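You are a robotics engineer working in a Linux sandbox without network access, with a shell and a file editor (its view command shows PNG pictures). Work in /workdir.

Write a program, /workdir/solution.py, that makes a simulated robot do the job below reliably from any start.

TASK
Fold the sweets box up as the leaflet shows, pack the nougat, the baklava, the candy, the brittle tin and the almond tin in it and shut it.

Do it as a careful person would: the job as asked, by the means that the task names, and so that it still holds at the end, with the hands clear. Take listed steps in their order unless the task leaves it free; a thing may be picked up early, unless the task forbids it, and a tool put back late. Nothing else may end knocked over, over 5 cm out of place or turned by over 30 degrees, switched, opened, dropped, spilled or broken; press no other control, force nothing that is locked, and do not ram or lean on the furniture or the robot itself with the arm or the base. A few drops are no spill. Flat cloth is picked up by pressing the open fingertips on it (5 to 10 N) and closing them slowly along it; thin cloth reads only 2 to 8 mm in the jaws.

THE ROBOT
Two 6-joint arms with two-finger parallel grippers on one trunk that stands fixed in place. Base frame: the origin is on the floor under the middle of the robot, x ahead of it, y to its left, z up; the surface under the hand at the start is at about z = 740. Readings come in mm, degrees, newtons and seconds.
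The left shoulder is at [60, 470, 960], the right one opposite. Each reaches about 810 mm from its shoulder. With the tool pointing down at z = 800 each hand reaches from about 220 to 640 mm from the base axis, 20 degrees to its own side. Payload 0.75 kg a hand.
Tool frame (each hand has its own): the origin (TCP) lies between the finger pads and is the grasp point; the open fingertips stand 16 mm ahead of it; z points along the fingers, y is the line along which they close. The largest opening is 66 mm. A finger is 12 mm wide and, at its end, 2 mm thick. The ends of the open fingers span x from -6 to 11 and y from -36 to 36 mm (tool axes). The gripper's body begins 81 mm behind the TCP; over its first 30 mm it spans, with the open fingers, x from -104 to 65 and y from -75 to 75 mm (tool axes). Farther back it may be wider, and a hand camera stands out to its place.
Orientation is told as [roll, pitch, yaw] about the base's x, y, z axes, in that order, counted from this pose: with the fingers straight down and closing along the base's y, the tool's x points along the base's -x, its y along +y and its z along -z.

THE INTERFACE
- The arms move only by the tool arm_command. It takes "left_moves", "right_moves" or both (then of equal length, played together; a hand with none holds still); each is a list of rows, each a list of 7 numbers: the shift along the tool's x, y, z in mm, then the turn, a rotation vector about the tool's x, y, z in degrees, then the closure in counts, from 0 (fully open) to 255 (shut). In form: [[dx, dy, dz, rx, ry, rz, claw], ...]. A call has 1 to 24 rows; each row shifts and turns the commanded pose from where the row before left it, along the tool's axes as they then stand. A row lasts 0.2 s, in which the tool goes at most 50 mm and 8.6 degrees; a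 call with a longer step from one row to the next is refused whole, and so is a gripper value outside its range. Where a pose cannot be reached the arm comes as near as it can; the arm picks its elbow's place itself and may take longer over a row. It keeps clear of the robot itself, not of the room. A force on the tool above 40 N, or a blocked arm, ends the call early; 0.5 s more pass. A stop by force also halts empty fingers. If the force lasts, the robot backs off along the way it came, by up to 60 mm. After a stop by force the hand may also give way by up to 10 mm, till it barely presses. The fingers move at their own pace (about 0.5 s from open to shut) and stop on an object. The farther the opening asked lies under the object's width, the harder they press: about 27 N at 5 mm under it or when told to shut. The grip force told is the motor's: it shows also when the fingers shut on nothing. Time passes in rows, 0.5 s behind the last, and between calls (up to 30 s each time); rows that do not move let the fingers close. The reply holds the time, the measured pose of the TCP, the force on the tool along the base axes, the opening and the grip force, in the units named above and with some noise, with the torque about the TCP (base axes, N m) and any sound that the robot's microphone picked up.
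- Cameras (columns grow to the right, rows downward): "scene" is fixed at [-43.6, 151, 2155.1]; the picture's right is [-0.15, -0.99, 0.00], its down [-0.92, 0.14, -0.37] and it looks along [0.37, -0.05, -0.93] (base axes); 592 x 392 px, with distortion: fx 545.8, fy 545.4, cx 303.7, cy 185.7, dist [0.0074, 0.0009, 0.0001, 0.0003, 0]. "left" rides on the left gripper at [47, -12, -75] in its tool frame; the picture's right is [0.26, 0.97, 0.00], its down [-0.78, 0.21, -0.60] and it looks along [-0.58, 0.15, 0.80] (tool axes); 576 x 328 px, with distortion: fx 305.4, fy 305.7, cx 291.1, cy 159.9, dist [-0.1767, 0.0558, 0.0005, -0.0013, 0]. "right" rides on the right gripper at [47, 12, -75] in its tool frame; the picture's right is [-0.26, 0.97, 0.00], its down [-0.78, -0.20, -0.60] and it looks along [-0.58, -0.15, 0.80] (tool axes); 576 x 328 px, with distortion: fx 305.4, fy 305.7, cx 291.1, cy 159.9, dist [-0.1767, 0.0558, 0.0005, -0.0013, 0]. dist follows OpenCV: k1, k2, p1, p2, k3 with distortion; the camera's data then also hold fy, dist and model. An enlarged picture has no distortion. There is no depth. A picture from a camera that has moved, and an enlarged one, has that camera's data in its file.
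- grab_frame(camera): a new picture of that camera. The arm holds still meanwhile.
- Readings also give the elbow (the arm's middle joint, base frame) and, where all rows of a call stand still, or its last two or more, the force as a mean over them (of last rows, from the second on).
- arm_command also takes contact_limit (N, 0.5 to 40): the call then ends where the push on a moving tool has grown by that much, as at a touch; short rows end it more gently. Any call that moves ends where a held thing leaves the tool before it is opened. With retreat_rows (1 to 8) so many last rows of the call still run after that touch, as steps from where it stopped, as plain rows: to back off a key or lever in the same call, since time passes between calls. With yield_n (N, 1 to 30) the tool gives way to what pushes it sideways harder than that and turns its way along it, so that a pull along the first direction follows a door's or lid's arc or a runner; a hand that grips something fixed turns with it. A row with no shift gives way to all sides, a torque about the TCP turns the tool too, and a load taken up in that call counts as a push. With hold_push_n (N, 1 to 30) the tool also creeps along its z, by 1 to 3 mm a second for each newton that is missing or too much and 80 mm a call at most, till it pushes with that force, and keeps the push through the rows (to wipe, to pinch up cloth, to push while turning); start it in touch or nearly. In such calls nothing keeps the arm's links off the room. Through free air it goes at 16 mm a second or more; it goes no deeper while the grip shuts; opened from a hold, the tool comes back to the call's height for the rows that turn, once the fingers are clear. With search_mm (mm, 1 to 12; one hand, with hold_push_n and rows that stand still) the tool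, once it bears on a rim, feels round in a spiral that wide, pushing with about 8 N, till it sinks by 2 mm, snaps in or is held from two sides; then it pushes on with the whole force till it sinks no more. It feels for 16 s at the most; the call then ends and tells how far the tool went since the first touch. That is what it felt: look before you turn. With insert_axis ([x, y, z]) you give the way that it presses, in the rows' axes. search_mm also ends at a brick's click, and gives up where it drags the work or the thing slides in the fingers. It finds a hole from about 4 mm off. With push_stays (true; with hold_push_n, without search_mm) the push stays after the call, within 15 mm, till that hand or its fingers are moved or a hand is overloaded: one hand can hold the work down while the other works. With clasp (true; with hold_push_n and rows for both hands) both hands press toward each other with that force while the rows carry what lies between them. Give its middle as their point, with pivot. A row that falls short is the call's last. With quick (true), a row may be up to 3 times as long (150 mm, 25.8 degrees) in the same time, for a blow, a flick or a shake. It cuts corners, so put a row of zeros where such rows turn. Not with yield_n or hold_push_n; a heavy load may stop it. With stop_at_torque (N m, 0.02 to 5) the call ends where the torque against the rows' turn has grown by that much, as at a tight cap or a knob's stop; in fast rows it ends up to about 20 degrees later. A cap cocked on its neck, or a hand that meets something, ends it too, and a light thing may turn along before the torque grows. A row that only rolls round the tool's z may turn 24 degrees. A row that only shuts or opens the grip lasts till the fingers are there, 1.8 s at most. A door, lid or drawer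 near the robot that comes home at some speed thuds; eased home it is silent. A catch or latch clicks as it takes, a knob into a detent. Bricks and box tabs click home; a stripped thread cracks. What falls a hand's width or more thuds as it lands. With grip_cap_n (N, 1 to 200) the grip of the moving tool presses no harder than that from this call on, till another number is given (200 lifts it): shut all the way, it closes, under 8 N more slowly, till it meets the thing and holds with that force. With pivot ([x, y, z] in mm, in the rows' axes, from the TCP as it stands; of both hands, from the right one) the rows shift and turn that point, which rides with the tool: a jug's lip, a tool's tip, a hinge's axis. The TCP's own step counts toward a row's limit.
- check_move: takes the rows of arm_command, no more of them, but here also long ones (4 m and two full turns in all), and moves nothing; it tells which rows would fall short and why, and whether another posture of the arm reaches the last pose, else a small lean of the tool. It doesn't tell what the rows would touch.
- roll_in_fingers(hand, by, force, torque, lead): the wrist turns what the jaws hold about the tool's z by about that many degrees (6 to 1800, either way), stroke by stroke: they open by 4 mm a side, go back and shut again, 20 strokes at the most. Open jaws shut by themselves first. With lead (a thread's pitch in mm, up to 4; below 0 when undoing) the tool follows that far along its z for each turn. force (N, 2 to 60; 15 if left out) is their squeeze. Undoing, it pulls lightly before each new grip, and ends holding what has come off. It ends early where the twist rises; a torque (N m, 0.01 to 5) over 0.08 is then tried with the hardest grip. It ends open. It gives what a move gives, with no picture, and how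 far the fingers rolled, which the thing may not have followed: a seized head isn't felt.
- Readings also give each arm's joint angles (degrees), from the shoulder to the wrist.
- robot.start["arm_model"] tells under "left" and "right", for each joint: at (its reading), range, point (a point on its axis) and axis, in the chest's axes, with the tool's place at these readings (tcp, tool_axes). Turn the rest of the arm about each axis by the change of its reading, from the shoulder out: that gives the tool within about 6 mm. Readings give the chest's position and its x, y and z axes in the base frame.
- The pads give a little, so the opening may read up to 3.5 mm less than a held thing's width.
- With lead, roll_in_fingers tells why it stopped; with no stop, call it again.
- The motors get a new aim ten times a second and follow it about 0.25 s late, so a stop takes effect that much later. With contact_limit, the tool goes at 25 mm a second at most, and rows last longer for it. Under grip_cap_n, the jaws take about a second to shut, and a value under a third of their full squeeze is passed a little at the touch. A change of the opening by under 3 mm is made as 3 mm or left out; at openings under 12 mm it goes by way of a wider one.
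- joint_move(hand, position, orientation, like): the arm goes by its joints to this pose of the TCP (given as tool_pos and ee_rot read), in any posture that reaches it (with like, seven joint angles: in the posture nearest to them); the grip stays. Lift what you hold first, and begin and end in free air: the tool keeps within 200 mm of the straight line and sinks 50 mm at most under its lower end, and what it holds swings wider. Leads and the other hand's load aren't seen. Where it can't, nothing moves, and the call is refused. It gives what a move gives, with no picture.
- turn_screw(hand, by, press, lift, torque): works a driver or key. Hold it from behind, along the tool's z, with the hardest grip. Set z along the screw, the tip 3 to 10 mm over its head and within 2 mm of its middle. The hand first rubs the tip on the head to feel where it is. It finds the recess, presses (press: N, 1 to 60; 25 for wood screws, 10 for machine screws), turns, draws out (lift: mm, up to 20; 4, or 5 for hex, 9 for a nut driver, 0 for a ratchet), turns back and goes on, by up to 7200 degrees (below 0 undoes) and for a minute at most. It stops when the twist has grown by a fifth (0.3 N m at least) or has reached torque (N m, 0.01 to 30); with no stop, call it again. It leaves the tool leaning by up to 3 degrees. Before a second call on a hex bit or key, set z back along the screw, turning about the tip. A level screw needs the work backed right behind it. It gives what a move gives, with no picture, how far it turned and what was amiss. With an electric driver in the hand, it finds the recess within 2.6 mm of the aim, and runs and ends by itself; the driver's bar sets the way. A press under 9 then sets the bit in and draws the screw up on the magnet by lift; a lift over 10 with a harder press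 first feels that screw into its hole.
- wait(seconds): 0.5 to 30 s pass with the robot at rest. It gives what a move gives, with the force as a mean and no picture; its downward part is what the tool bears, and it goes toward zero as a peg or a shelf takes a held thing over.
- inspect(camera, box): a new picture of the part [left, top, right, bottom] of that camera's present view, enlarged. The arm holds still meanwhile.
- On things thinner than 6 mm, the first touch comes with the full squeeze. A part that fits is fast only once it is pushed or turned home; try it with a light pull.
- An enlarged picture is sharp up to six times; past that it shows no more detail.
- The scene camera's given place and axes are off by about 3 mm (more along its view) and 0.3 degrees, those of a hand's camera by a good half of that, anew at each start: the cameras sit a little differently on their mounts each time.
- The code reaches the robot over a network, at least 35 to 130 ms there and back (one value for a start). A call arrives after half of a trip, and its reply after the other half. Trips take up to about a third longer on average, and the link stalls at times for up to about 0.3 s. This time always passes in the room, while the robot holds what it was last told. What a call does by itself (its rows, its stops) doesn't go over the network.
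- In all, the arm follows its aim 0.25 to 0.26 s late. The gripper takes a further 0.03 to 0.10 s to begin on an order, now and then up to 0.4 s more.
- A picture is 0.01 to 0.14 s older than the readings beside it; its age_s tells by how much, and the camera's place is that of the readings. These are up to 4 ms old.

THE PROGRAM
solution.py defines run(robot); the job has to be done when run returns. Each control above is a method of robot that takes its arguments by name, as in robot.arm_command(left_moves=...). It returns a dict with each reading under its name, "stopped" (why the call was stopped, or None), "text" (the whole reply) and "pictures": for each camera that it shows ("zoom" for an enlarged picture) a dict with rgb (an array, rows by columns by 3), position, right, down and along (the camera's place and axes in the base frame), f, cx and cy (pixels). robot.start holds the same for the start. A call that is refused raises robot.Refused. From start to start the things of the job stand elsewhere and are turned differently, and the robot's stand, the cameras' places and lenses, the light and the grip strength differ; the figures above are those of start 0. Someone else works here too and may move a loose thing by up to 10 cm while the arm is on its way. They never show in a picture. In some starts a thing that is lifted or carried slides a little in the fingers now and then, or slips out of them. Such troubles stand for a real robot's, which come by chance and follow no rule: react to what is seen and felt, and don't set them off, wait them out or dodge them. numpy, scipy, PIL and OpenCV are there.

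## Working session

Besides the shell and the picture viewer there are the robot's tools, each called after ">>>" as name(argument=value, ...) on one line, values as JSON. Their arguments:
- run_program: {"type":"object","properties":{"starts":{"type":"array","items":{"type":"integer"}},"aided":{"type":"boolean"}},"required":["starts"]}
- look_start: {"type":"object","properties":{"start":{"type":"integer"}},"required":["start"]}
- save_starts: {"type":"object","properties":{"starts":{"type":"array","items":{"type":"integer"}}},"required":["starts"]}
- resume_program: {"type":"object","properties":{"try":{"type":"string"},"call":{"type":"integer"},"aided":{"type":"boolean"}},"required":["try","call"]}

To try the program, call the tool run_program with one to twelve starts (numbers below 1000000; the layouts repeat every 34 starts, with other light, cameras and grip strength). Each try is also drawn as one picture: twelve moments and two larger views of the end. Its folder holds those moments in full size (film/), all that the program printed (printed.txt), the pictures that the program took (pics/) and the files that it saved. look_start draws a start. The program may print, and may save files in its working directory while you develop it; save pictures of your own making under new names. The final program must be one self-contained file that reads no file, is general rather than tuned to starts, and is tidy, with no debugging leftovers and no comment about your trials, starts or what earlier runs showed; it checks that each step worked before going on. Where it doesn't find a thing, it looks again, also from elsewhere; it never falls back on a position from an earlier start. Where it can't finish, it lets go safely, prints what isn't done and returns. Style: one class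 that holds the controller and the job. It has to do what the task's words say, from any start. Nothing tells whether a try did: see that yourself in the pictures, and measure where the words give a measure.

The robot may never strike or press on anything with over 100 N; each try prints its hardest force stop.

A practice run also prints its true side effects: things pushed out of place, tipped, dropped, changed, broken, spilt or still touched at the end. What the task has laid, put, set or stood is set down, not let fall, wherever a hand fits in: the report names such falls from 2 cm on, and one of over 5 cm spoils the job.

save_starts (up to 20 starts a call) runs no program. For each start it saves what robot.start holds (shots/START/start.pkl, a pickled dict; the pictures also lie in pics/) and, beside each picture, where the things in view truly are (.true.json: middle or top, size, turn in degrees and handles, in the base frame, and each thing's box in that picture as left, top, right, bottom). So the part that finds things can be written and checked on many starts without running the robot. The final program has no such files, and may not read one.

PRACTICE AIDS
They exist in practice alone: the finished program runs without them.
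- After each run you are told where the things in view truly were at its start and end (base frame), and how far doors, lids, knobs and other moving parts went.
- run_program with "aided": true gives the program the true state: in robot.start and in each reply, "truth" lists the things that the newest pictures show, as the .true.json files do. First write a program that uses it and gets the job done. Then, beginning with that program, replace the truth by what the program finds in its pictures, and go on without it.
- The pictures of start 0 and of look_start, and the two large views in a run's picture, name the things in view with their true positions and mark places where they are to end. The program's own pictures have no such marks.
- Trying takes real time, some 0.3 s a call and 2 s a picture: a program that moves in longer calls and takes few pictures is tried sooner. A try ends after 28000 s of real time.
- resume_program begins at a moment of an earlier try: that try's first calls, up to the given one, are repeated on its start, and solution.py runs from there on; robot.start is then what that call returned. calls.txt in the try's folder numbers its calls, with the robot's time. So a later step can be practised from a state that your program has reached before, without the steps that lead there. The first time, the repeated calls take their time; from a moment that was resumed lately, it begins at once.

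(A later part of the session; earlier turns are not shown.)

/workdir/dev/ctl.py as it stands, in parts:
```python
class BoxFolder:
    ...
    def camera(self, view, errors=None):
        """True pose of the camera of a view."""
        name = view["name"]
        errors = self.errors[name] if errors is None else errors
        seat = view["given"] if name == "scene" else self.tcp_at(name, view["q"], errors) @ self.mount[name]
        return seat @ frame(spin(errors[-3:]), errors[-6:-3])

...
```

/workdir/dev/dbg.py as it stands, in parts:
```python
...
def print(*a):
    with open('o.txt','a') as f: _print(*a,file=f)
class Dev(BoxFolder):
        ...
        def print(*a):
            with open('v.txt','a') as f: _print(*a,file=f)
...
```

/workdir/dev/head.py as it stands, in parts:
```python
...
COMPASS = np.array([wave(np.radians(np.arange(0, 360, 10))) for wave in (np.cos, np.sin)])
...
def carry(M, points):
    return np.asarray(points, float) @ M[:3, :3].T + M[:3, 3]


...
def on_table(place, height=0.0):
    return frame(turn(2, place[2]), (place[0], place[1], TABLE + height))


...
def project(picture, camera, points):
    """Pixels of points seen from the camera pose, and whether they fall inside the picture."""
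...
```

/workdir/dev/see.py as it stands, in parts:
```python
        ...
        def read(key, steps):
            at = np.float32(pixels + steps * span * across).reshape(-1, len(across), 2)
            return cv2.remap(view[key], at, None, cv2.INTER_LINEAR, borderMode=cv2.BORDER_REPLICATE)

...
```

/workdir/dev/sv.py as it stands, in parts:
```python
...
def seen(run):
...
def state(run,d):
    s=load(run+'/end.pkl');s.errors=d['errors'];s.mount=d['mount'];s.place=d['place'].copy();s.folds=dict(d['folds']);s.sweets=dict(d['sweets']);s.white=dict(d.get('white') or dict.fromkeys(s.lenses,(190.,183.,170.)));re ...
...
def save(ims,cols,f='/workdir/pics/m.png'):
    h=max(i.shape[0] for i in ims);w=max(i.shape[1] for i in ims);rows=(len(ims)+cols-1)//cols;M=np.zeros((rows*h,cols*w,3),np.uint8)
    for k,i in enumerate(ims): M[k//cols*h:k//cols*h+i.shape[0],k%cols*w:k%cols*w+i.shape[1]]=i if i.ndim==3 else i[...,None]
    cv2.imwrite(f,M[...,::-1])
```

```bash
cd /workdir; sed -n 271,520p dev/job.py; cat v.sh last.sh dev/sv.py dev/off.py dev/st.py dev/ed.py
```

```text
        out = np.interp(angle, (40, 100), (out, min(out, 5)))
        up = along if angle > 84 - out else np.array([sin(out + 6), 0, cos(out + 6)])
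        tip = height * along + CARD / 2 * (normal + UP) - BITE * up
        tip[2] = max(tip[2], 4 + 4.5 * abs(sin(tilt)))
        opening = np.interp(angle, (30, 90), (36, 22))
        R = turn(1, out) @ turn(0, tilt) @ axes(-UP, (finger, 0, 0))
        lever = np.interp(angle, (75, 90), (height, height - BITE))
        rise = np.interp(angle, (15, 60, 90, 160), (35, 5, 0, -70))
        force = C[:3, :3] @ np.array([-cos(rise), 0, sin(rise)]) * 4.4 * height / lever / sin(angle + rise)
        return Step(C @ frame(R, tip) @ frame(p=(0, -finger * opening / 2, 0)), opening, force, finger, {name: angle})

    def bend(self, name, height, middle, goal):
        """Fold a half raised panel over to goal while the other hand holds the card down."""
        start = self.folds[name]
        courses = [(hand, out / 4 - abs(tilt) / 10,
                    partial(self.bend_step, name, height, self.crease(name, middle + along), out, tilt, finger))
                   for hand, along, out, tilt, finger in product(
                       HANDS, (-15, 15), (5, 12, 20, 28), (-40, -30, -15, 0, 15, 30, 40), (1, -1))]
        C = inverse(self.box()) @ self.crease(name, middle)
        spots = [(carry(C, (-d, a, CARD)).round(3), -d / 12 - abs(a) / 25) for d in (85, 110) for a in (-45, 0, 45)]
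        hand, course, *hold = self.plan(courses, np.linspace(start, goal, 5), spots, [name])
        self.engage(hand, course(start), *hold)
        at, gain = self.steer(hand, course, start, goal, stop=124 if name[0] == "side" else np.inf)
        self.call("wait", seconds=10)
        self.rep("dwelt", hand)
        self.ease(hand, course, at, gain)

    def ear_step(self, name, tilted, finger, angle):
        """One finger's inner face low behind an ear that has turned by angle."""
        end = np.sign(PANELS[name][1][1])
        F = self.box() @ panel_frames({**self.folds, name: angle})[name]
        inward = unit(F[:3, 2] * (1, 1, 0))
        facing = turn(2, name[1] * end * np.interp(angle, (0, 150), (8, -12))) @ inward
        R = axes(tilted[:, 2], -finger * facing)
        tip = carry(F, (94.5 * name[1], np.interp(angle, (60, 140), (128, 133)) * end, -0.5))
        tip[2] = TABLE + np.interp(angle, (20, 60), (17, 11))
        opening = np.interp(angle, (120, 150), (10, 8)) + 38 * max(0, tilted[:, 2] @ inward)
        return Step(frame(R, tip) @ frame(p=(0, -finger * opening / 2, 0)), opening, 1.5 * inward, finger,
                    {name: angle})

    def tuck(self, name, goal):
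        """Turn an ear inward."""
        start, inward = self.folds[name], -name[1] * self.box()[:3, 0]
        away = -np.sign(PANELS[name][1][1])
        aslant = unit(inward + away * self.box()[:3, 1])
        courses = [(hand, -tilt / 4 + 40 * min(0, R[:, 2] @ inward, R[:, 2] @ aslant),
                    partial(self.ear_step, name, R, finger))
                   for hand in HANDS for heading, tilt in [(0, 0), *product((-60, -90, -120), (8, 16, 24))]
                   for R in [lean(heading * SIDE[hand], tilt)] for finger in (1, -1)]
        spots = [((0, d, CARD), -d / 12) for d in (10, 30)] if away > 0 else [(RIM, 0)]
        hand, course, *hold = self.plan(courses, np.linspace(start, goal, 5), spots, [name])
        self.engage(hand, course(start), *hold, opening=26)
        at, gain = self.steer(hand, course, start, goal, 18)
        self.call("wait", seconds=10)
        self.rep("dwelt", hand)
        self.ease(hand, course, at, gain)

    def roll_step(self, start, along, tilt, finger, angle):
        """The fingers behind the front wall, its rim and the inner wall, which have turned by angle in all."""
        usual = [[np.interp(u, ROLL.sum(1), column) for column in ROLL.T] for u in (sum(start), angle)]
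        folds = usual[1] + np.subtract(start, usual[0]) * np.clip(1 - (angle - sum(start)) / 40, 0, 1)
        folds = dict(zip(("front", "rim", "inner"), folds))
        C = self.crease("front", along)
        F = inverse(C) @ self.box() @ panel_frames(folds)["inner"]
        tip = carry(F, (along, -141 - np.interp(angle, (120, 180, 270), (37, 35, 33)),
                        np.interp(angle, (90, 180, 220), (-3, -1, 0))))
        out = np.interp(angle, (20, 60, 180, 270), (32, 38, 38, 0))
        if angle < 60:
            under = carry(F, (along, -190, 0)) - BITE * np.array([sin(out - 20), 0, cos(out - 20)]) + (3, 0, 0)
            tip += min(1, (60 - angle) / 20) * (under - tip)
            tip[2] = max(tip[2], 4)
        outside = tip @ (sin(folds["front"]), 0, -cos(folds["front"]))
        astride = min(OPEN, (np.interp(angle, (205, 245), (9, CARD / 2)) - outside) / sin(folds["front"] + out))
        opening = np.interp(angle, (70, 140, 160), (0, 50, astride)) if angle < 160 else astride
        rise = np.interp(angle, (15, 60, 105, 140, 180, 225, 270), (45, 25, 0, -45, -85, -75, -40))
        size = np.interp(angle, (15, 110, 140, 180, 225, 270), (2.5, 2.5, 4.5, 7, 6, 4))
        R = turn(1, out) @ turn(0, tilt) @ axes(-UP, (-finger, 0, 0))
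        force = C[:3, :3] @ np.array([-cos(rise), 0, sin(rise)]) * size
        return Step(C @ frame(R, tip) @ frame(p=(0, -finger * opening / 2, 0)), opening, force, finger, folds)

    def pressers(self, hand, balls):
        """The best way for a hand to press on the rim beside the other one, as (room, pose)."""
        far = np.sign(cos(self.place[2]))
        spots = [((x * far, -78, 57), -abs(x + 55) / 15) for x in (-65, -50)]
        holds = self.holds(hand, spots, [self.lying()], -28 * UP, (90, 270))
        holds = [(room, worth + 8 * abs(M[:3, 0] @ self.box()[:3, 1]), M, b) for room, worth, M, _, b in holds]
        _, room, _, hold = self.pair([(18, 0, balls)], sorted(holds, key=lambda o: -o[0] - o[1]))
        return room, hold and hold[2]

    def roll_over(self):
        """Raise the front wall, roll the inner wall over the ears and press its tabs into their slots."""
        preset = [self.folds[name] for name in ("front", "rim", "inner")]
        start, along = sum(preset), 25 * np.sign(cos(self.place[2]))
        hand, other = self.front_hand(), OTHER[self.front_hand()]
        courses = []
        for tilt, finger in product((-20, -10, 0, 10, 20), (1, -1)):
            course = partial(self.roll_step, preset, along, tilt, finger)
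            room = self.pressers(other, hand_balls(hand, course(270).pose, 10))[0]
            courses.append((hand, min(room, 12) - abs(tilt) / 3, course))
        spots = [((0, d, CARD), -d / 12) for d in (20, 40)]
        marks = [u for u in (start, 60, 105, 150, 190, 230, 270) if u >= start]
        hand, course, *hold = self.plan(courses, marks, spots, ["front", "rim"], FRONT_EARS)
        self.engage(hand, course(start), *hold)
        at, gain = self.steer(hand, course, start, 182, short=6)
        if at < 170:
            self.ease(hand, course, at, gain)
            return
        for first in range(185, 270, 30):
            self.play(hand, [course(u) for u in range(first, first + 30, 5)])
            self.say(f'v {first}', hand)
        self.folds.update(front=90.0, rim=58.0, inner=120.0)
        self.let_up(other)
        self.latch(hand, course(270).pose)

    def latch(self, hand, M):
        """With the doubled wall between one hand's fingers, press on its rim with the other till the tabs click."""
        other, self.heard = OTHER[hand], ""
        for force in (26, 31, 34):
            for grip in (12, 12, 5):
                self.move(hand, M, opening=0, grip=grip, rest=4)
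                self.say(f'squeeze {grip}', hand)
            self.place[:2] += self.box()[:2, 1] * (carry(inverse(self.box()), self.pose(hand)[:3, 3])[1] + 80.5)
            self.rep(f'squeezed {self.place}', hand)
            room, P = self.pressers(other, self.balls(hand))
            print('presser', round(room, 1), P[:3, 2])  #dev
            if room < -2:
                raise Failed("there is no room to press on the rim")
            self.press_down(other, P, 0, -(force - 6) * UP)
            for push in (force, force, force + 2):
                self.follow(**{other: [(self.goal[other], 0, (*self.push[other][:2], -push))] * 4})
                self.follow(3, **{hand: [(M, 0, (0, 0, 0))] * 8})
                self.rep(f'press {self.heard} w {self.width(hand)}', other)
                if self.heard.count("click") > 1:
                    break
            self.call("wait", seconds=3)
            self.let_up(other)
            if self.heard.count("click") > 1:
                break
        self.folds.update(LOCKED if "click" in self.heard else {"front": 52.0, "rim": 40.0, "inner": 73.0})
        self.move(hand, opening=28, grip=200, rest=2)
        self.move(hand, M @ frame(p=(0, 0, -60)), step=15)

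    def front_hand(self):
        return "right" if cos(self.place[2]) > 0 else "left"

    def lift_step(self, name, along, out, finger, angle):
        """The fingers on a wing of the lid, which has risen by angle."""
        folds = {"back": angle, "lid": 0}
        F = self.box() @ panel_frames({**self.folds, **folds})[name]
        R = self.box()[:3, :3] @ turn(0, 0.7 * angle - out) @ axes(-UP, (finger, 0, 0))
        return Step(frame(R, carry(F, (103 * name[1], along, CARD / 2))), 26, F[:3, 1] * angle / 35, 0, folds)

    def lift_lid(self, goal=70):
        """Take the lid by a wing and raise it, so that a hand can get behind it."""
        start = self.folds["back"]
        courses = [(hand, -abs(out - 30) / 10, partial(self.lift_step, ("wing", s), along, out, finger))
                   for hand, s, along, out, finger in product(HANDS, (1, -1), (195, 215), (20, 30, 40), (1, -1))]
        spots = [((x, y, CARD), y / 10) for x in (-30, 0, 30) for y in (-20, 10)]
        hand, course, *hold = self.plan(courses, np.linspace(start, goal, 4), spots, ["back", "lid"])
        self.travel(hand, course(start).pose @ frame(p=(0, 0, -70)), 26)
        self.press_down(OTHER[hand], *hold, -21 * UP)
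        self.move(hand, course(start).pose, step=12)
        self.move(hand, opening=0, grip=12, rest=5)
        self.play(hand, [course(u)._replace(opening=0) for u in np.linspace(start, goal, 17)[1:]])
        self.rep('up', hand)
        self.call("wait", seconds=8)
        self.play(hand, [course(u)._replace(opening=0) for u in np.linspace(goal, 0.45 * goal, 9)], 0)
        self.folds.update(back=0.4 * goal, lid=0.0)
        self.move(hand, opening=26, grip=200, rest=1)
        self.move(hand, self.goal[hand] @ frame(p=(0, 0, -50)), step=15)
        self.let_up(OTHER[hand])

    def lid_step(self, R, rest, reach, angle):
        """The shut fingertips on the outside of the lid, which points angle from flat."""
        back = np.interp(angle, (sum(rest), max(112, sum(rest) + 35)), (rest[0], 90))
        folds = {"back": back, "lid": angle - back}
        F = self.box() @ panel_frames(folds)["lid"]
        along, inward = F[:3, 1], F[:3, 2]
        clear = np.degrees(np.arctan2(R[:, 2] @ inward, -R[:, 2] @ along))
        short, depth = max(0, 12 - clear), np.interp(clear, (15, 50), (BITE + 5, 158 - reach))
        tip = carry(F, (0, 292.5 - depth * cos(short), -depth * sin(short))) - inward * 4 * abs(R[:, 0] @ inward)
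        return Step(frame(R, tip), 0, inward * 170 / (175 - depth), 0, folds)

    def behind_lid(self, goal, reach, hold=None):
        """Hold the box by its rim and bring the other hand behind the lid; tells that hand and its course."""
        rest, hand = (self.folds["back"], self.folds["lid"]), OTHER[self.front_hand()]
        courses = [(hand, -abs(tilt - 45) / 5 - aside / 10,
                    partial(self.lid_step, lean(self.place[2] - 90 + aside * SIDE[hand], tilt, roll), rest, reach))
                   for tilt, aside, roll in product((30, 38, 45, 52), (0, 15, 30), (0, 90, 180, 270))]
        _, course, pose, _ = self.plan(courses, np.linspace(sum(rest), goal, 5), [(RIM, 0)], ["back", "lid"])
        first = course(sum(rest))
        wide = frame(p=-12 * unit(first.force)) @ first.pose
        self.travel(hand, wide @ frame(p=(0, 0, -45)), 0)
        self.press_down(OTHER[hand], pose if hold is None else hold, 0, -18 * UP)
        self.move(hand, wide, step=10)
        return hand, course

    def raise_back(self):
        """Stand the back wall up and let its crease set."""
        start = self.folds["back"] + self.folds["lid"]
        hand, course = self.behind_lid(118, 70)
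        self.play(hand, [course(u) for u in np.linspace(start, 118, 24)])
        self.rep('up', hand)
        self.call("wait", seconds=10)
        self.play(hand, [course(u) for u in np.linspace(118, 52, 14)], 0)
        self.folds.update(back=44.0, lid=12.0)
        self.move(hand, self.goal[hand] @ frame(p=(0, 0, -50)), step=15)
        self.let_up(OTHER[hand])

    def horn_pose(self, tilt, depth):
        """The shut fingers leaning out over the rim by tilt, with their tips depth past its inner corner."""
        R = lean(self.place[2] + 90, tilt, 180)
        return frame(R, carry(self.box(), (0, -75.5, 54))) @ frame(p=(4.5 + 0.3 * max(depth, 0), 0, depth))

    def shut(self):
        """Push the lid down, with the other hand's fingers as a shoehorn for the flap."""
        start, front = self.folds["back"] + self.folds["lid"], self.front_hand()
        hand, course = self.behind_lid(150, 95, self.tips_on(RIM, lean(self.place[2] + 90, 45, 180)))
        self.play(hand, [course(u) for u in np.linspace(start, 144, 23)])
        self.rep('ajar', hand)
        M = self.goal[front]
        self.follow(**{front: [(M, 0, self.push[front] * k) for k in (0.6, 0.3, 0)]
                       + self.line(front, [self.horn_pose(44, 0) @ frame(p=(3, 0, 0)), self.horn_pose(42, 6)], step=4)})
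        self.rep('horn', front)
        stages = np.array([(144, 42, 6, 1, 0), (148, 38, 7, 1, 1), (152, 27, 7, 2, 3), (158, 24, 7, 3, 4),
                           (163, 28, 7, 3.5, 4), (167, 35, 6, 3.5, 4), (171, 42, 5, 3.5, 4)])
        for a, b in zip(stages, stages[1:]):
            marks = np.linspace(a, b, 5)[1:]
            self.follow(**{front: [(self.horn_pose(*m[1:3]), 0, m[4] * self.box()[:3, 1] - 2 * UP) for m in marks],
                           hand: [(course(m[0]).pose, 0, m[3] * course(m[0]).force) for m in marks]})
            self.say(f'horn {b}', front)
            self.rep(f'horn {b[0]}', hand)
        self.move(front, self.goal[front] @ frame(p=(0, 0, -12)), self.back_off(self.goal[front], 70), step=6)
        self.rep('off', hand)
        self.play(hand, [course(u) for u in np.linspace(172, 180, 6)], 3)
        self.play(hand, [course(180)] * 3, 5)
        self.rep('down', hand)
        if self.pose(hand)[2, 3] > course(177).pose[2, 3]:
            self.play(hand, [course(u) for u in np.linspace(168, 80, 22)], 0)
            self.folds.update(back=55.0, lid=45.0)
            self.move(hand, self.goal[hand] @ frame(p=(0, 0, -50)), step=15)
        else:
            self.call("wait", seconds=10)
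            self.folds.update(back=89.0, lid=93.0, flap=87.0)
            self.let_up(hand)
#!/bin/bash
# v.sh RUN FROMPATTERN [width] [exclude] [count]
sed -E 's/ +/ /g; s/\[ /[/g; s/\. / /g; s/\.\]/]/g; s/ \]/]/g' /workdir/runs/$1/o.txt | sed -n "/$2/,\$p" | grep -v -E "${4:-share|down x|shut x}" | cut -c1-${3:-150} | head -${5:-400}
#!/bin/bash
# last.sh 'grep pattern' [width] [run] : short logs of the newest runs
cd /workdir; n=${3:-$(ls runs | sed 's/_.*//' | sort | tail -1)_*}; for d in runs/$n; do echo == $d; grep -E "${1:-.}" $d/o.txt | sed -E 's/ +/ /g; s/\[ /[/g; s/\. / /g; s/\.\]/]/g' | cut -c1-${2:-150}; done; date
# offline: the pictures of seen.pkl with their truth
exec(open('/workdir/dev/off.py').read())
import glob
def seen(run):
    fh=open(f'/workdir/runs/{run}/seen.pkl','rb');out=[]
    log=pickle.load(open(f'/workdir/runs/{run}/log.pkl','rb'))
    while True:
        try: d=pickle.load(fh)
        except EOFError: break
        for v in d['views']: v['rgb']=cv2.imdecode(v['rgb'],-1)
        out.append(d)
    W=[d['white'] for d in out if d['kind']=='box' and 'white' in d]
    for d in out:
        if W and run<'055': d['white']=W[0]
    return out
def state(run,d):
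    s=load(run+'/end.pkl');s.errors=d['errors'];s.mount=d['mount'];s.place=d['place'].copy();s.folds=dict(d['folds']);s.sweets=dict(d['sweets']);s.white=dict(d.get('white') or dict.fromkeys(s.lenses,(190.,183.,170.)));return s
def draw(s,v,folds=None,scale=1,col=(255,0,0),im=None):
    im=cv2.resize(v['rgb'],None,fx=scale,fy=scale,interpolation=cv2.INTER_CUBIC) if im is None else im;C=s.camera(v)
    for n,F in panel_frames(folds or s.folds).items():
        o=np.array(PANELS[n][3],float);px=project(v,C,carry(s.box()@F,np.c_[o,0*o[:,0]+3]))[0]
        cv2.polylines(im,[np.int32(((px+.5)*scale-.5)*16)],True,col,1,cv2.LINE_AA,4)
    return im
def save(ims,cols,f='/workdir/pics/m.png'):
    h=max(i.shape[0] for i in ims);w=max(i.shape[1] for i in ims);rows=(len(ims)+cols-1)//cols;M=np.zeros((rows*h,cols*w,3),np.uint8)
    for k,i in enumerate(ims): M[k//cols*h:k//cols*h+i.shape[0],k%cols*w:k%cols*w+i.shape[1]]=i if i.ndim==3 else i[...,None]
    cv2.imwrite(f,M[...,::-1])
# offline: load a marked state without a robot
import sys,time
exec(open('/workdir/solution.py').read())
print=_print
def load(f):
    s=Dev.__new__(Dev);s.__dict__.update(pickle.load(open('/workdir/runs/'+f,'rb')));s.troubles=0;s.random=np.random.default_rng(0);return s
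exec(open('/workdir/dev/sv.py').read())
import json
from collections import defaultdict
def err(n,r,t):
    if r[0] is None: return None
    return np.r_[r[0][:2]-t[:2],0 if SWEETS[n].round else (r[0][2]-t[2]+90)%180-90,r[1]]
def white(s): s.white=getattr(s,'white',None) or dict.fromkeys(s.lenses,(190.,183.,170.))
if __name__=='__main__':
  D=defaultdict(list);np.set_printoptions(precision=1)
  for f in sorted(glob.glob('/workdir/runs/%s*/seen.pkl'%sys.argv[1])):
    run=f.split('/')[-2];W=None
    for i,d in enumerate(seen(run)):
        if d['kind'] not in sys.argv[2:]: 
            continue
        s=state(run,d);s.white=W;white(s);W=s.white
        if d['kind']=='box' and i%4: continue
        views=[s.prepare(v) for v in d['views']]
        for n in [d['name']] if d['kind']=='sweet' else SWEETS:
            t=np.r_[d['true'][n]['centre'][:2],d['true'][n]['yaw']] if n in d.get('true',{}) else d['sweets'].get(n)
            if t is None: continue
            e=err(n,s.sight(views,n),t);D[d['kind'],n].append(e)
            if d['kind']=='sweet' or e is not None and (abs(e[:2]).max()>6 or abs(e[2])>10): print(run,i,d['kind'],n,e)
  for k,L in D.items():
    a=np.array([e for e in L if e is not None]);print(k,len(L),'seen',len(a),'median',np.median(abs(a),0),'90%',np.percentile(abs(a),90,axis=0))
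import re
def sub(f,a,b,n=1):
    s=open(f).read(); assert s.count(a)>=1,(f,a); open(f,'w').write(s.replace(a,b,n))
def between(f,a,b,new):
    s=open(f).read(); i=s.index(a); j=s.index(b,i); open(f,'w').write(s[:i]+new+s[j:])
```

```bash
cd /workdir; ./v.sh 055_start0 . 140 'share|down x|shut x|horn' 90; ls runs | tail -8
```

```text
tow (array([-0., -25., 3]), array([0., 0., -1]))
775 dragged tip [-12.8 51.6 2.6] e [3.8 -2.4 -0.4] F [-1.6 -9.2 12.4] w 39.9 | 392 -10 741 1.0 inner=97.0 front=89.5 rim=82.1 side-=88.8 fea
785 SEE [391 -7 1.7] err [-1.2 3 0.3] back=52 lid=-4(12) side-=91(89) wing-=85(88)
788 SWEET nougat [336.3 373.3 38.2] 0.7 true [338.0, 371.0, 750.0, -142.0, 0]
transfer nougat 16.3 [0 0 -1] [0 0 -1]
791 SWEET nougat [336.8 373 38.4] 0.8 true [338.0, 371.0, 750.0, -142.0, 0]
797 grip 6.5 tip [-37.4 379.9 9.4] e [5.7 -1.5 2.4] F [-0 -0.4 0.4] w 54.6 | 392 -10 741 1.0 lid=12.1 flap=82.2 wing-=88.5 wing+=90.1 rim=82
804 SWEET nougat 29.0 [339.1 16.5 92.3] 1.0 true [338.0, 13.0, 778.0, -88.0, 1]
807 set tip [-46.5 28.9 11.6] e [-1.7 1.9 1.6] F [-0.6 -0.4 2.8] w 54.6 | 393 -10 741 1.0 side-=88.8 bear-=85.0 back=39.7 fear-=89.6 inner=9
812 SWEET nougat [340 19.2 91.3] 0.9 true [340.0, 17.0, 753.0, -88.0, 0]
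821 SEE [391.4 -7.5 1.6] err [-1.4 3 0.1] lid=-4(12) side-=94(89) wing-=83(88)
824 SWEET baklava [450.4 349.6 88.9] 0.4 true [452.0, 347.0, 750.0, 89.0, 0]
transfer baklava 17.3 [0 0 -1] [0 0 -1]
827 SWEET baklava [450.5 350.1 89.5] 0.6 true [452.0, 347.0, 750.0, 89.0, 0]
831 grip 5.4 tip [68.5 357.1 4.8] e [-0.8 1.4 -2.2] F [2.6 -1.2 -0.7] w 49.7 | 393 -10 741 1.0 lid=12.0 wing+=90.1 flap=82.2 back=39.7 wing-
836 SWEET baklava 29.0 [393.3 17.6 91.1] 0.9 true [392.0, 15.0, 781.0, 92.0, 0]
839 set tip [-4.1 28.8 8.4] e [-1.4 1.7 -1.6] F [-3 3.5 0.4] w 49.7 | 393 -11 741 1.0 back=39.7 bear-=85.0 bear+=85.0 side-=88.8 side+=88.8 
844 SWEET baklava [386.6 20.5 90.9] 0.8 true [388.0, 18.0, 753.0, 92.0, 0]
853 SEE [391.5 -7.4 1.7] err [-1.5 3.3 0.3] lid=-1(12) bear-=82(85) wing-=83(88)
856 SWEET candy None inf true [539.0, 509.0, 750.0, 62.0, 0]
found candy scene [535.8 512.1 65.2] 1.2
860 SWEET candy None inf true [539.0, 509.0, 750.0, 62.0, 0]
found candy scene [535.7 511.3 65.7] 1.6
864 SWEET candy None inf true [539.0, 509.0, 750.0, 62.0, 0]
found candy scene [535.8 511.6 65.9] 1.5
868 SWEET candy None inf true [539.0, 509.0, 750.0, 62.0, 0]
found candy scene [535.3 511.8 65.3] 1.3
872 SWEET candy None inf true [539.0, 509.0, 750.0, 62.0, 0]
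found candy scene [535.5 511.4 65.1] 1.5
Trouble: the candy cannot be made out
885 SEE [391.7 -7.9 1.7] err [-1.1 2.6 0.2] lid=2(12) side-=94(89) bear-=82(85) wing-=84(88)
888 SWEET candy None inf true [539.0, 509.0, 750.0, 62.0, 0]
found candy scene [535 503.9 47.3] 2.0
892 SWEET candy None inf true [539.0, 509.0, 750.0, 62.0, 0]
found candy scene [536.4 511 63.5] 1.4
896 SWEET candy [536.6 512.7 61.5] 1.2 true [539.0, 509.0, 750.0, 62.0, 0]
transfer candy 17.1 [-0.2 0.1 -1] [0.2 0 -1]
899 SWEET candy None inf true [539.0, 509.0, 750.0, 62.0, 0]
Trouble: the candy is not where it was
910 SEE [391.8 -8 1.7] err [-1 2.6 0.2] back=43 lid=7(12) side-=94(89) bear-=82(85) wing-=82(88)
913 SWEET candy None inf true [539.0, 509.0, 750.0, 62.0, 0]
found candy left [534.9 511.5 62.7] 1.0
920 SWEET candy None inf true [539.0, 509.0, 750.0, 62.0, 0]
found candy scene [535.8 510.9 64.5] 1.4
924 SWEET candy None inf true [539.0, 509.0, 750.0, 62.0, 0]
found candy left [535.4 511.8 62.4] 1.0
931 SWEET candy None inf true [539.0, 509.0, 750.0, 62.0, 0]
found candy scene [535.4 511 65.8] 1.6
935 SWEET candy None inf true [539.0, 509.0, 750.0, 62.0, 0]
found candy scene [535.9 511.5 64.6] 1.3
Trouble: the candy cannot be made out
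947 SEE [391.7 -7.4 1.6] err [-1.1 3.1 0.1] back=40 lid=12(12) side-=94(89) bear-=82(85) wing-=83(88)
950 SWEET candy None inf true [539.0, 509.0, 750.0, 62.0, 0]
found candy scene [535.5 511.9 65.4] 1.4
954 SWEET candy [536.6 512 62.1] 1.7 true [539.0, 509.0, 750.0, 62.0, 0]
transfer candy 18.4 [0.2 -0.1 -1] [0.2 0 -1]
957 SWEET candy [537.5 512.2 62.5] 1.2 true [539.0, 509.0, 750.0, 62.0, 0]
963 grip 7.0 tip [163.1 515.6 9.2] e [2 0.8 1.4] F [-0.2 -0.2 3.2] w 55.6 | 393 -11 741 1.0 rim=82.1 fear+=89.6 front=89.5 inner=97.0 fear-=
970 SWEET candy 29.0 [433.1 20.6 91.1] 1.3 true [433.0, 17.0, 775.0, 91.0, 0]
973 set tip [50.9 23.7 12.6] e [0 -1.4 1.8] F [1.5 -1.8 -0.9] w 55.6 | 393 -11 741 1.0 side+=88.8 bear+=85.0 back=39.7 fear+=89.6 inner=97.0
978 SWEET candy [438.4 17.5 91.9] 0.8 true [438.0, 14.0, 753.0, 91.0, 0]
987 SEE [391.2 -7.5 1.6] err [-1.6 3 0.1] side-=94(89) bear-=81(85) wing-=82(88)
990 SWEET brittle tin [420.3 -347.4 -23.1] 0.6 true [419.0, -350.0, 750.0, 176.0, 0]
transfer brittle tin 13.3 [-0.2 -0.1 -1] [-0.1 -0.2 -1]
993 SWEET brittle tin [420.2 -347.2 -8.4] 0.3 true [419.0, -350.0, 750.0, 176.0, 0]
999 grip 6.8 tip [18.7 -341.1 7.6] e [-0.1 -0.4 -0.1] F [0.2 -0.1 0.5] w 49.0 | 393 -11 741 1.0 flap=82.2 wing+=90.1 lid=12.0 front=89.5 rim
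1005 SWEET brittle tin 29.0 [362.7 -31 6.3] 9.5 true [361.0, -44.0, 779.0, -144.0, 0]
1007 set tip [-32.1 -36.7 10.2] e [-0.6 -0.8 -0.6] F [-2.5 -2 -0.5] w 49.0 | 393 -11 741 1.0 fear-=89.6 inner=97.0 front=89.5 side-=88.8 rim
1012 SWEET brittle tin [360.6 -42.8 11.3] 0.5 true [360.0, -46.0, 753.0, -143.0, 0]
1021 SEE [391.5 -7.6 1.6] err [-1.4 3 0.2] side-=94(89) wing-=82(88)
1024 SWEET almond tin [505.5 -419.6 -3.2] 0.2 true [504.0, -422.0, 750.0, 51.0, 0]
transfer almond tin 14.3 [0 0 -1] [0 0 -1]
1027 SWEET almond tin [505.8 -419.5 2.2] 0.3 true [504.0, -422.0, 750.0, 51.0, 0]
1033 grip 6.6 tip [102.1 -414.6 6.9] e [-0.8 0.3 -0.1] F [1.2 0.6 0.1] w 49.3 | 393 -11 741 1.0 flap=82.2 wing+=90.1 lid=12.0 wing-=88.5 fro
1039 SWEET almond tin 29.0 [423.1 -41.1 -23.4] 1.0 true [423.0, -45.0, 779.0, 116.0, 0]
1042 set tip [30.6 -36 9.7] e [-0.8 -0.3 -0.3] F [-2.1 -3.5 -0.2] w 49.0 | 393 -11 741 1.0 inner=97.0 front=89.5 rim=82.1 side+=88.8 fear-=8
1047 SWEET almond tin [422.8 -41.8 1.2] 0.6 true [423.0, -45.0, 753.0, 116.0, 0]
1056 SEE [391.4 -7.4 1.6] err [-1.6 3.1 0.2] side-=94(89) wing-=82(88)
1059 SWEET nougat [340.6 19.3 91.7] 0.8 true [340.0, 17.0, 753.0, -88.0, 0]
1068 SEE [391.4 -7.7 1.6] err [-1.5 2.9 0.2] flap=79(82) side-=94(89) bear-=80(85) wing-=83(88)
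1071 SWEET baklava [386.9 20.3 90.8] 0.7 true [388.0, 18.0, 753.0, 91.0, 0]
1080 SEE [391.4 -7.8 1.6] err [-1.5 2.8 0.2] flap=79(82) side-=94(89) bear-=81(85) wing-=83(88)
1083 SWEET candy [438.2 16.2 89.3] 1.2 true [438.0, 14.0, 753.0, 91.0, 0]
1092 SEE [391.4 -7.7 1.6] err [-1.4 2.8 0.2] side-=94(89) bear-=81(85) wing-=83(88)
1095 SWEET brittle tin [360.8 -42.6 21.1] 0.5 true [360.0, -46.0, 753.0, -143.0, 0]
1104 SEE [391 -7.6 1.5] err [-1.9 3 0.1] side-=94(89) wing-=83(88)
1107 SWEET almond tin [423.3 -41.9 11.2] 0.6 true [423.0, -45.0, 753.0, 116.0, 0]
1116 SEE [391.3 -7.6 1.5] err [-1.6 2.9 0.1] flap=79(82) side-=94(89) bear-=80(85) wing-=82(88)
MARK packed call 1116 t 1916.2 real 1781
MARK step6 call 1116 t 1916.2 real 1782
053_start14
053_start18
053_start7
054_start0
054_start14
054_start18
054_start7
055_start0
```

```bash
cd /workdir; cat > /tmp/a.py <<'E'
exec(open('/workdir/dev/sv.py').read())
ims=[]
for run in ('054_start0','055_start0'):
    D=[d for d in seen(run) if d['kind']=='sweet']
    print(run,len(D))
    for d in (D[-6:] if run<'055' else D[:18]):
        v=d['views'][0];im=cv2.resize(v['rgb'],None,fx=.6,fy=.6,interpolation=cv2.INTER_AREA)
        cv2.putText(im,f"{run[:3]} {d['call']} {d['name']}",(3,14),0,.5,(255,0,255),1);ims.append(im)
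save(ims,4)
E
python3 /tmp/a.py
```

```text
054_start0 41
055_start0 40
```

View /workdir/pics/m.png

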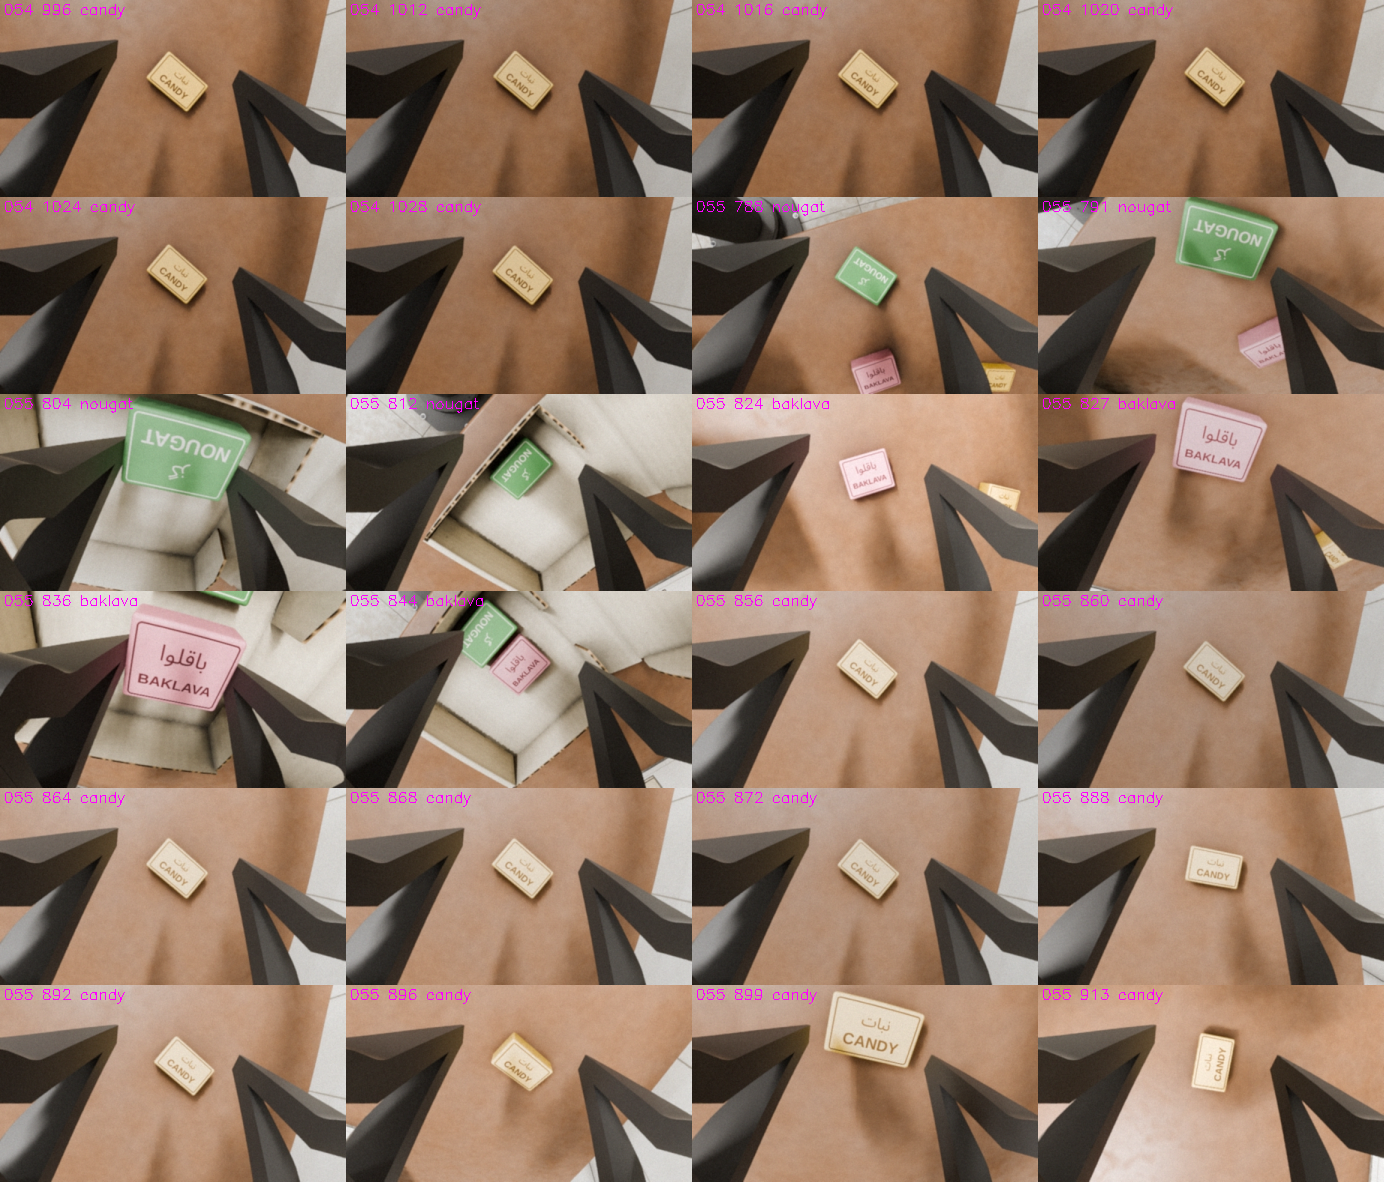

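```bash
cd /workdir; cat > /tmp/b.py <<'E'
exec(open('/workdir/dev/sv.py').read())
np.set_printoptions(precision=2)
from collections import defaultdict
def hsv(c): return cv2.cvtColor(np.float32(c).reshape(1,-1,3),cv2.COLOR_RGB2HSV)[0]
for run in ('054_start0','055_start0','054_start7','054_start14','054_start18'):
    A=seen(run);print(run,{k:np.round(v) for k,v in A[0]['white'].items()})
    last=None
    for d in A:
        if d['kind']!='sweet' or d['height'] or d['name'] not in d['true'] or d['name'] not in('candy','baklava'): continue
        s=state(run,d);v=d['views'][0];C=s.camera(v);t=d['true'][d['name']];P=on_table((*t['centre'][:2],t['yaw']))
        g=np.array([(x,y,21) for x in range(-15,16,3) for y in range(-9,10,3)]);px,ok=project(v,C,carry(P,g))
        if ok.sum()<20: continue
        top=np.percentile(v['rgb'][tuple(np.int32(px[ok]).T[::-1])],60,axis=0)
        px,ok=project(v,C,carry(P,np.c_[COMPASS.T*45,np.zeros(36)]));bg=np.percentile(v['rgb'][tuple(np.int32(px[ok]).T[::-1])],60,axis=0)
        if last is not None and abs(top-last).max()<12: continue
        last=top;w=np.array(d['white'][v['name']]);w2=w/(1,.963,.895)
        print(d['call'],d['name'][:4],'steep %.0f'%np.degrees(np.arccos(-C[2,2])),top.astype(int),bg.astype(int),hsv(top/w)[0],hsv(bg/w)[0],'|',hsv(top/w2)[0],hsv(bg/w2)[0])
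E
python3 /tmp/b.py | cut -c1-170 | head -70
```

```text
054_start0 {'scene': array([201., 193., 181.]), 'right': array([215., 204., 192.]), 'left': array([193., 187., 178.])}
33 bakl steep 11 [217 181 185] [160 116  88] [332.61   0.14   1.12] [22.58  0.4   0.83] | [0.59 0.17 1.12] [24.04  0.47  0.83]
36 bakl steep 36 [183 132 135] [155 112  80] [347.62   0.25   0.95] [25.36  0.44  0.8 ] | [0.9  0.28 0.95] [26.12  0.5   0.8 ]
820 bakl steep 10 [233 198 201] [178 135 106] [330.18   0.12   1.21] [23.21  0.35  0.92] | [1.85 0.16 1.21] [25.    0.42  0.92]
840 bakl steep 23 [215 167 171] [199 189 175] [341.32   0.2    1.11] [34.48  0.05  1.03] | [0.07 0.23 1.11] [37.06  0.15  1.03]
852 cand steep 11 [209 183 142] [150 109  79] [37.64  0.27  1.09] [25.03  0.43  0.78] | [36.84  0.34  1.09] [25.91  0.49  0.78]
864 cand steep 10 [233 206 159] [168 121  89] [39.81  0.26  1.21] [23.82  0.43  0.87] | [38.46  0.34  1.21] [24.91  0.49  0.87]
868 cand steep 10 [202 179 138] [145 105  76] [40.23  0.26  1.05] [24.89  0.43  0.75] | [38.77  0.34  1.05] [25.78  0.49  0.75]
884 cand steep 10 [235 207 160] [168 121  88] [39.17  0.26  1.22] [24.36  0.43  0.87] | [37.98  0.34  1.22] [25.32  0.49  0.87]
896 cand steep 10 [216 191 147] [155 112  82] [40.    0.26  1.12] [24.22  0.43  0.8 ] | [38.6   0.34  1.12] [25.25  0.49  0.8 ]
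916 cand steep 11 [229 202 154] [163 118  87] [39.94  0.27  1.19] [23.99  0.42  0.84] | [38.55  0.34  1.19] [25.09  0.48  0.84]
920 cand steep 10 [212 187 145] [152 111  80] [39.19  0.26  1.1 ] [25.58  0.43  0.79] | [38.    0.34  1.1 ] [26.37  0.49  0.79]
932 cand steep 10 [194 170 132] [138 100  72] [38.13  0.26  1.01] [25.17  0.43  0.72] | [37.21  0.34  1.01] [26.    0.49  0.72]
948 cand steep 10 [221 194 149] [157 114  84] [39.03  0.27  1.15] [24.19  0.42  0.81] | [37.87  0.35  1.15] [25.27  0.48  0.81]
956 cand steep 10 [234 206 158] [165 121  88] [39.53  0.27  1.21] [25.41  0.42  0.85] | [38.24  0.34  1.21] [26.28  0.48  0.85]
964 cand steep 10 [213 187 145] [154 111  80] [39.15  0.26  1.1 ] [24.82  0.44  0.8 ] | [37.97  0.34  1.1 ] [25.68  0.5   0.8 ]
992 cand steep 10 [229 200 155] [164 119  86] [38.37  0.27  1.19] [25.08  0.43  0.85] | [37.38  0.34  1.19] [25.94  0.49  0.85]
1012 cand steep 10 [210 184 142] [150 109  79] [38.23  0.26  1.09] [25.03  0.43  0.78] | [37.28  0.34  1.09] [25.91  0.49  0.78]
055_start0 {'scene': array([201., 193., 181.]), 'right': array([215., 204., 192.]), 'left': array([193., 187., 178.])}
824 bakl steep 10 [250 227 230] [210 172 147] [302.36   0.06   1.3 ] [21.49  0.24  1.09] | [5.41 0.11 1.3 ] [25.21  0.32  1.09]
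827 bakl steep 36 [216 194 198] [177 136 108] [305.2    0.07   1.12] [23.3   0.34  0.92] | [3.19 0.11 1.12] [25.24  0.41  0.92]
844 bakl steep 22 [217 182 185] [205 199 189] [333.77   0.13   1.12] [110.43   0.     1.06] | [2.18 0.17 1.12] [39.95  0.11  1.06]
856 cand steep 10 [230 216 198] [192 155 132] [34.73  0.07  1.19] [20.68  0.25  0.99] | [36.67  0.16  1.19] [24.37  0.33  0.99]
860 cand steep 10 [205 193 177] [170 138 116] [31.98  0.06  1.06] [22.59  0.26  0.88] | [35.79  0.16  1.06] [25.69  0.34  0.88]
864 cand steep 10 [228 215 197] [189 154 129] [34.57  0.06  1.18] [23.29  0.26  0.98] | [36.68  0.16  1.18] [26.21  0.34  0.98]
872 cand steep 10 [216 203 186] [179 145 122] [35.43  0.07  1.12] [22.31  0.26  0.93] | [36.94  0.16  1.12] [25.47  0.34  0.93]
888 cand steep 10 [229 216 196] [190 153 127] [37.    0.07  1.19] [23.18  0.28  0.98] | [37.52  0.17  1.19] [25.91  0.35  0.98]
896 cand steep 36 [228 208 176] [192 151 121] [39.12  0.16  1.18] [24.32  0.32  0.99] | [38.09  0.25  1.18] [26.27  0.39  0.99]
899 cand steep 27 [228 213 192] [182 144 114] [36.38  0.08  1.18] [25.7   0.32  0.94] | [37.07  0.18  1.18] [27.32  0.39  0.94]
913 cand steep 10 [246 231 209] [202 163 136] [36.52  0.08  1.27] [22.85  0.27  1.05] | [37.2   0.18  1.27] [25.73  0.35  1.05]
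931 cand steep 10 [205 192 175] [169 137 116] [31.9   0.07  1.06] [21.68  0.26  0.88] | [35.42  0.17  1.06] [25.09  0.33  0.88]
935 cand steep 22 [253 239 217] [209 166 137] [38.55  0.07  1.31] [22.61  0.29  1.08] | [38.13  0.17  1.31] [25.28  0.36  1.08]
950 cand steep 10 [240 227 207] [198 161 136] [37.95  0.06  1.24] [22.21  0.26  1.03] | [37.94  0.16  1.24] [25.48  0.33  1.03]
957 cand steep 46 [204 178 130] [175 138 109] [40.89  0.31  1.06] [25.16  0.32  0.91] | [39.28  0.38  1.06] [26.86  0.39  0.91]
978 cand steep 36 [208 172 100] [215 195 190] [41.3   0.48  1.08] [339.24   0.06   1.11] | [39.68  0.53  1.08] [18.48  0.14  1.11]
1071 bakl steep 23 [213 179 181] [183 184 155] [334.18   0.13   1.1 ] [78.96  0.12  0.98] | [2.74 0.17 1.1 ] [59.77  0.18  0.95]
1083 cand steep 11 [213 182 131] [189 178 167] [39.06  0.33  1.1 ] [19.97  0.04  0.98] | [37.83  0.4   1.1 ] [33.08  0.14  0.98]
054_start7 {'scene': array([227., 215., 197.]), 'right': array([203., 196., 185.]), 'left': array([202., 203., 198.])}
33 cand steep 11 [222 200 147] [160 123  97] [40.52  0.33  1.1 ] [23.04  0.38  0.79] | [38.99  0.4   1.1 ] [24.61  0.45  0.79]
36 cand steep 37 [221 203 161] [152 112  82] [39.69  0.25  1.09] [24.39  0.45  0.76] | [38.37  0.33  1.09] [25.25  0.51  0.76]
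50 cand steep 11 [213 192 147] [153 119  96] [39.48  0.29  1.05] [22.31  0.36  0.76] | [38.19  0.37  1.05] [24.22  0.43  0.76]
851 bakl steep 23 [217 186 197] [151 114  88] [330.69   0.14   1.07] [23.19  0.41  0.75] | [358.32   0.18   1.07] [24.54  0.47  0.75]
867 bakl steep 23 [200 172 181] [139 105  81] [331.91   0.14   0.99] [23.26  0.41  0.69] | [359.24   0.18   0.99] [24.59  0.47  0.69]
882 bakl steep 23 [214 184 194] [150 114  87] [331.22   0.14   1.06] [24.18  0.41  0.74] | [358.7    0.18   1.06] [25.34  0.47  0.74]
886 bakl steep 22 [191 165 174] [134 101  77] [330.18   0.14   0.95] [23.75  0.41  0.66] | [358.61   0.17   0.95] [24.94  0.48  0.66]
890 bakl steep 22 [216 186 195] [153 116  89] [333.11   0.14   1.07] [23.76  0.41  0.76] | [0.29 0.18 1.07] [25.    0.47  0.76]
894 bakl steep 23 [227 196 207] [158 120  92] [329.69   0.14   1.12] [23.9   0.41  0.78] | [358.18   0.17   1.12] [25.13  0.47  0.78]
898 bakl steep 23 [198 170 179] [138 104  80] [332.01   0.15   0.98] [23.27  0.41  0.68] | [359.08   0.18   0.98] [24.58  0.47  0.68]
913 bakl steep 23 [216 185 195] [153 114  87] [331.52   0.14   1.07] [23.05  0.42  0.76] | [358.83   0.18   1.07] [24.31  0.48  0.76]
921 bakl steep 23 [195 169 178] [136 103  78] [330.63   0.14   0.97] [24.37  0.41  0.67] | [358.96   0.17   0.97] [25.45  0.48  0.67]
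929 bakl steep 23 [223 191 202] [156 119  90] [330.82   0.15   1.1 ] [24.86  0.41  0.77] | [357.88   0.18   1.1 ] [25.89  0.47  0.77]
948 bakl steep 23 [210 181 191] [148 112  86] [330.39   0.14   1.04] [23.61  0.41  0.73] | [358.43   0.17   1.04] [24.87  0.47  0.73]
054_start14 {'scene': array([210., 206., 197.]), 'right': array([211., 205., 199.]), 'left': array([207., 198., 186.])}
054_start18 {'scene': array([203., 195., 176.]), 'right': array([173., 173., 163.]), 'left': array([185., 191., 181.])}
```

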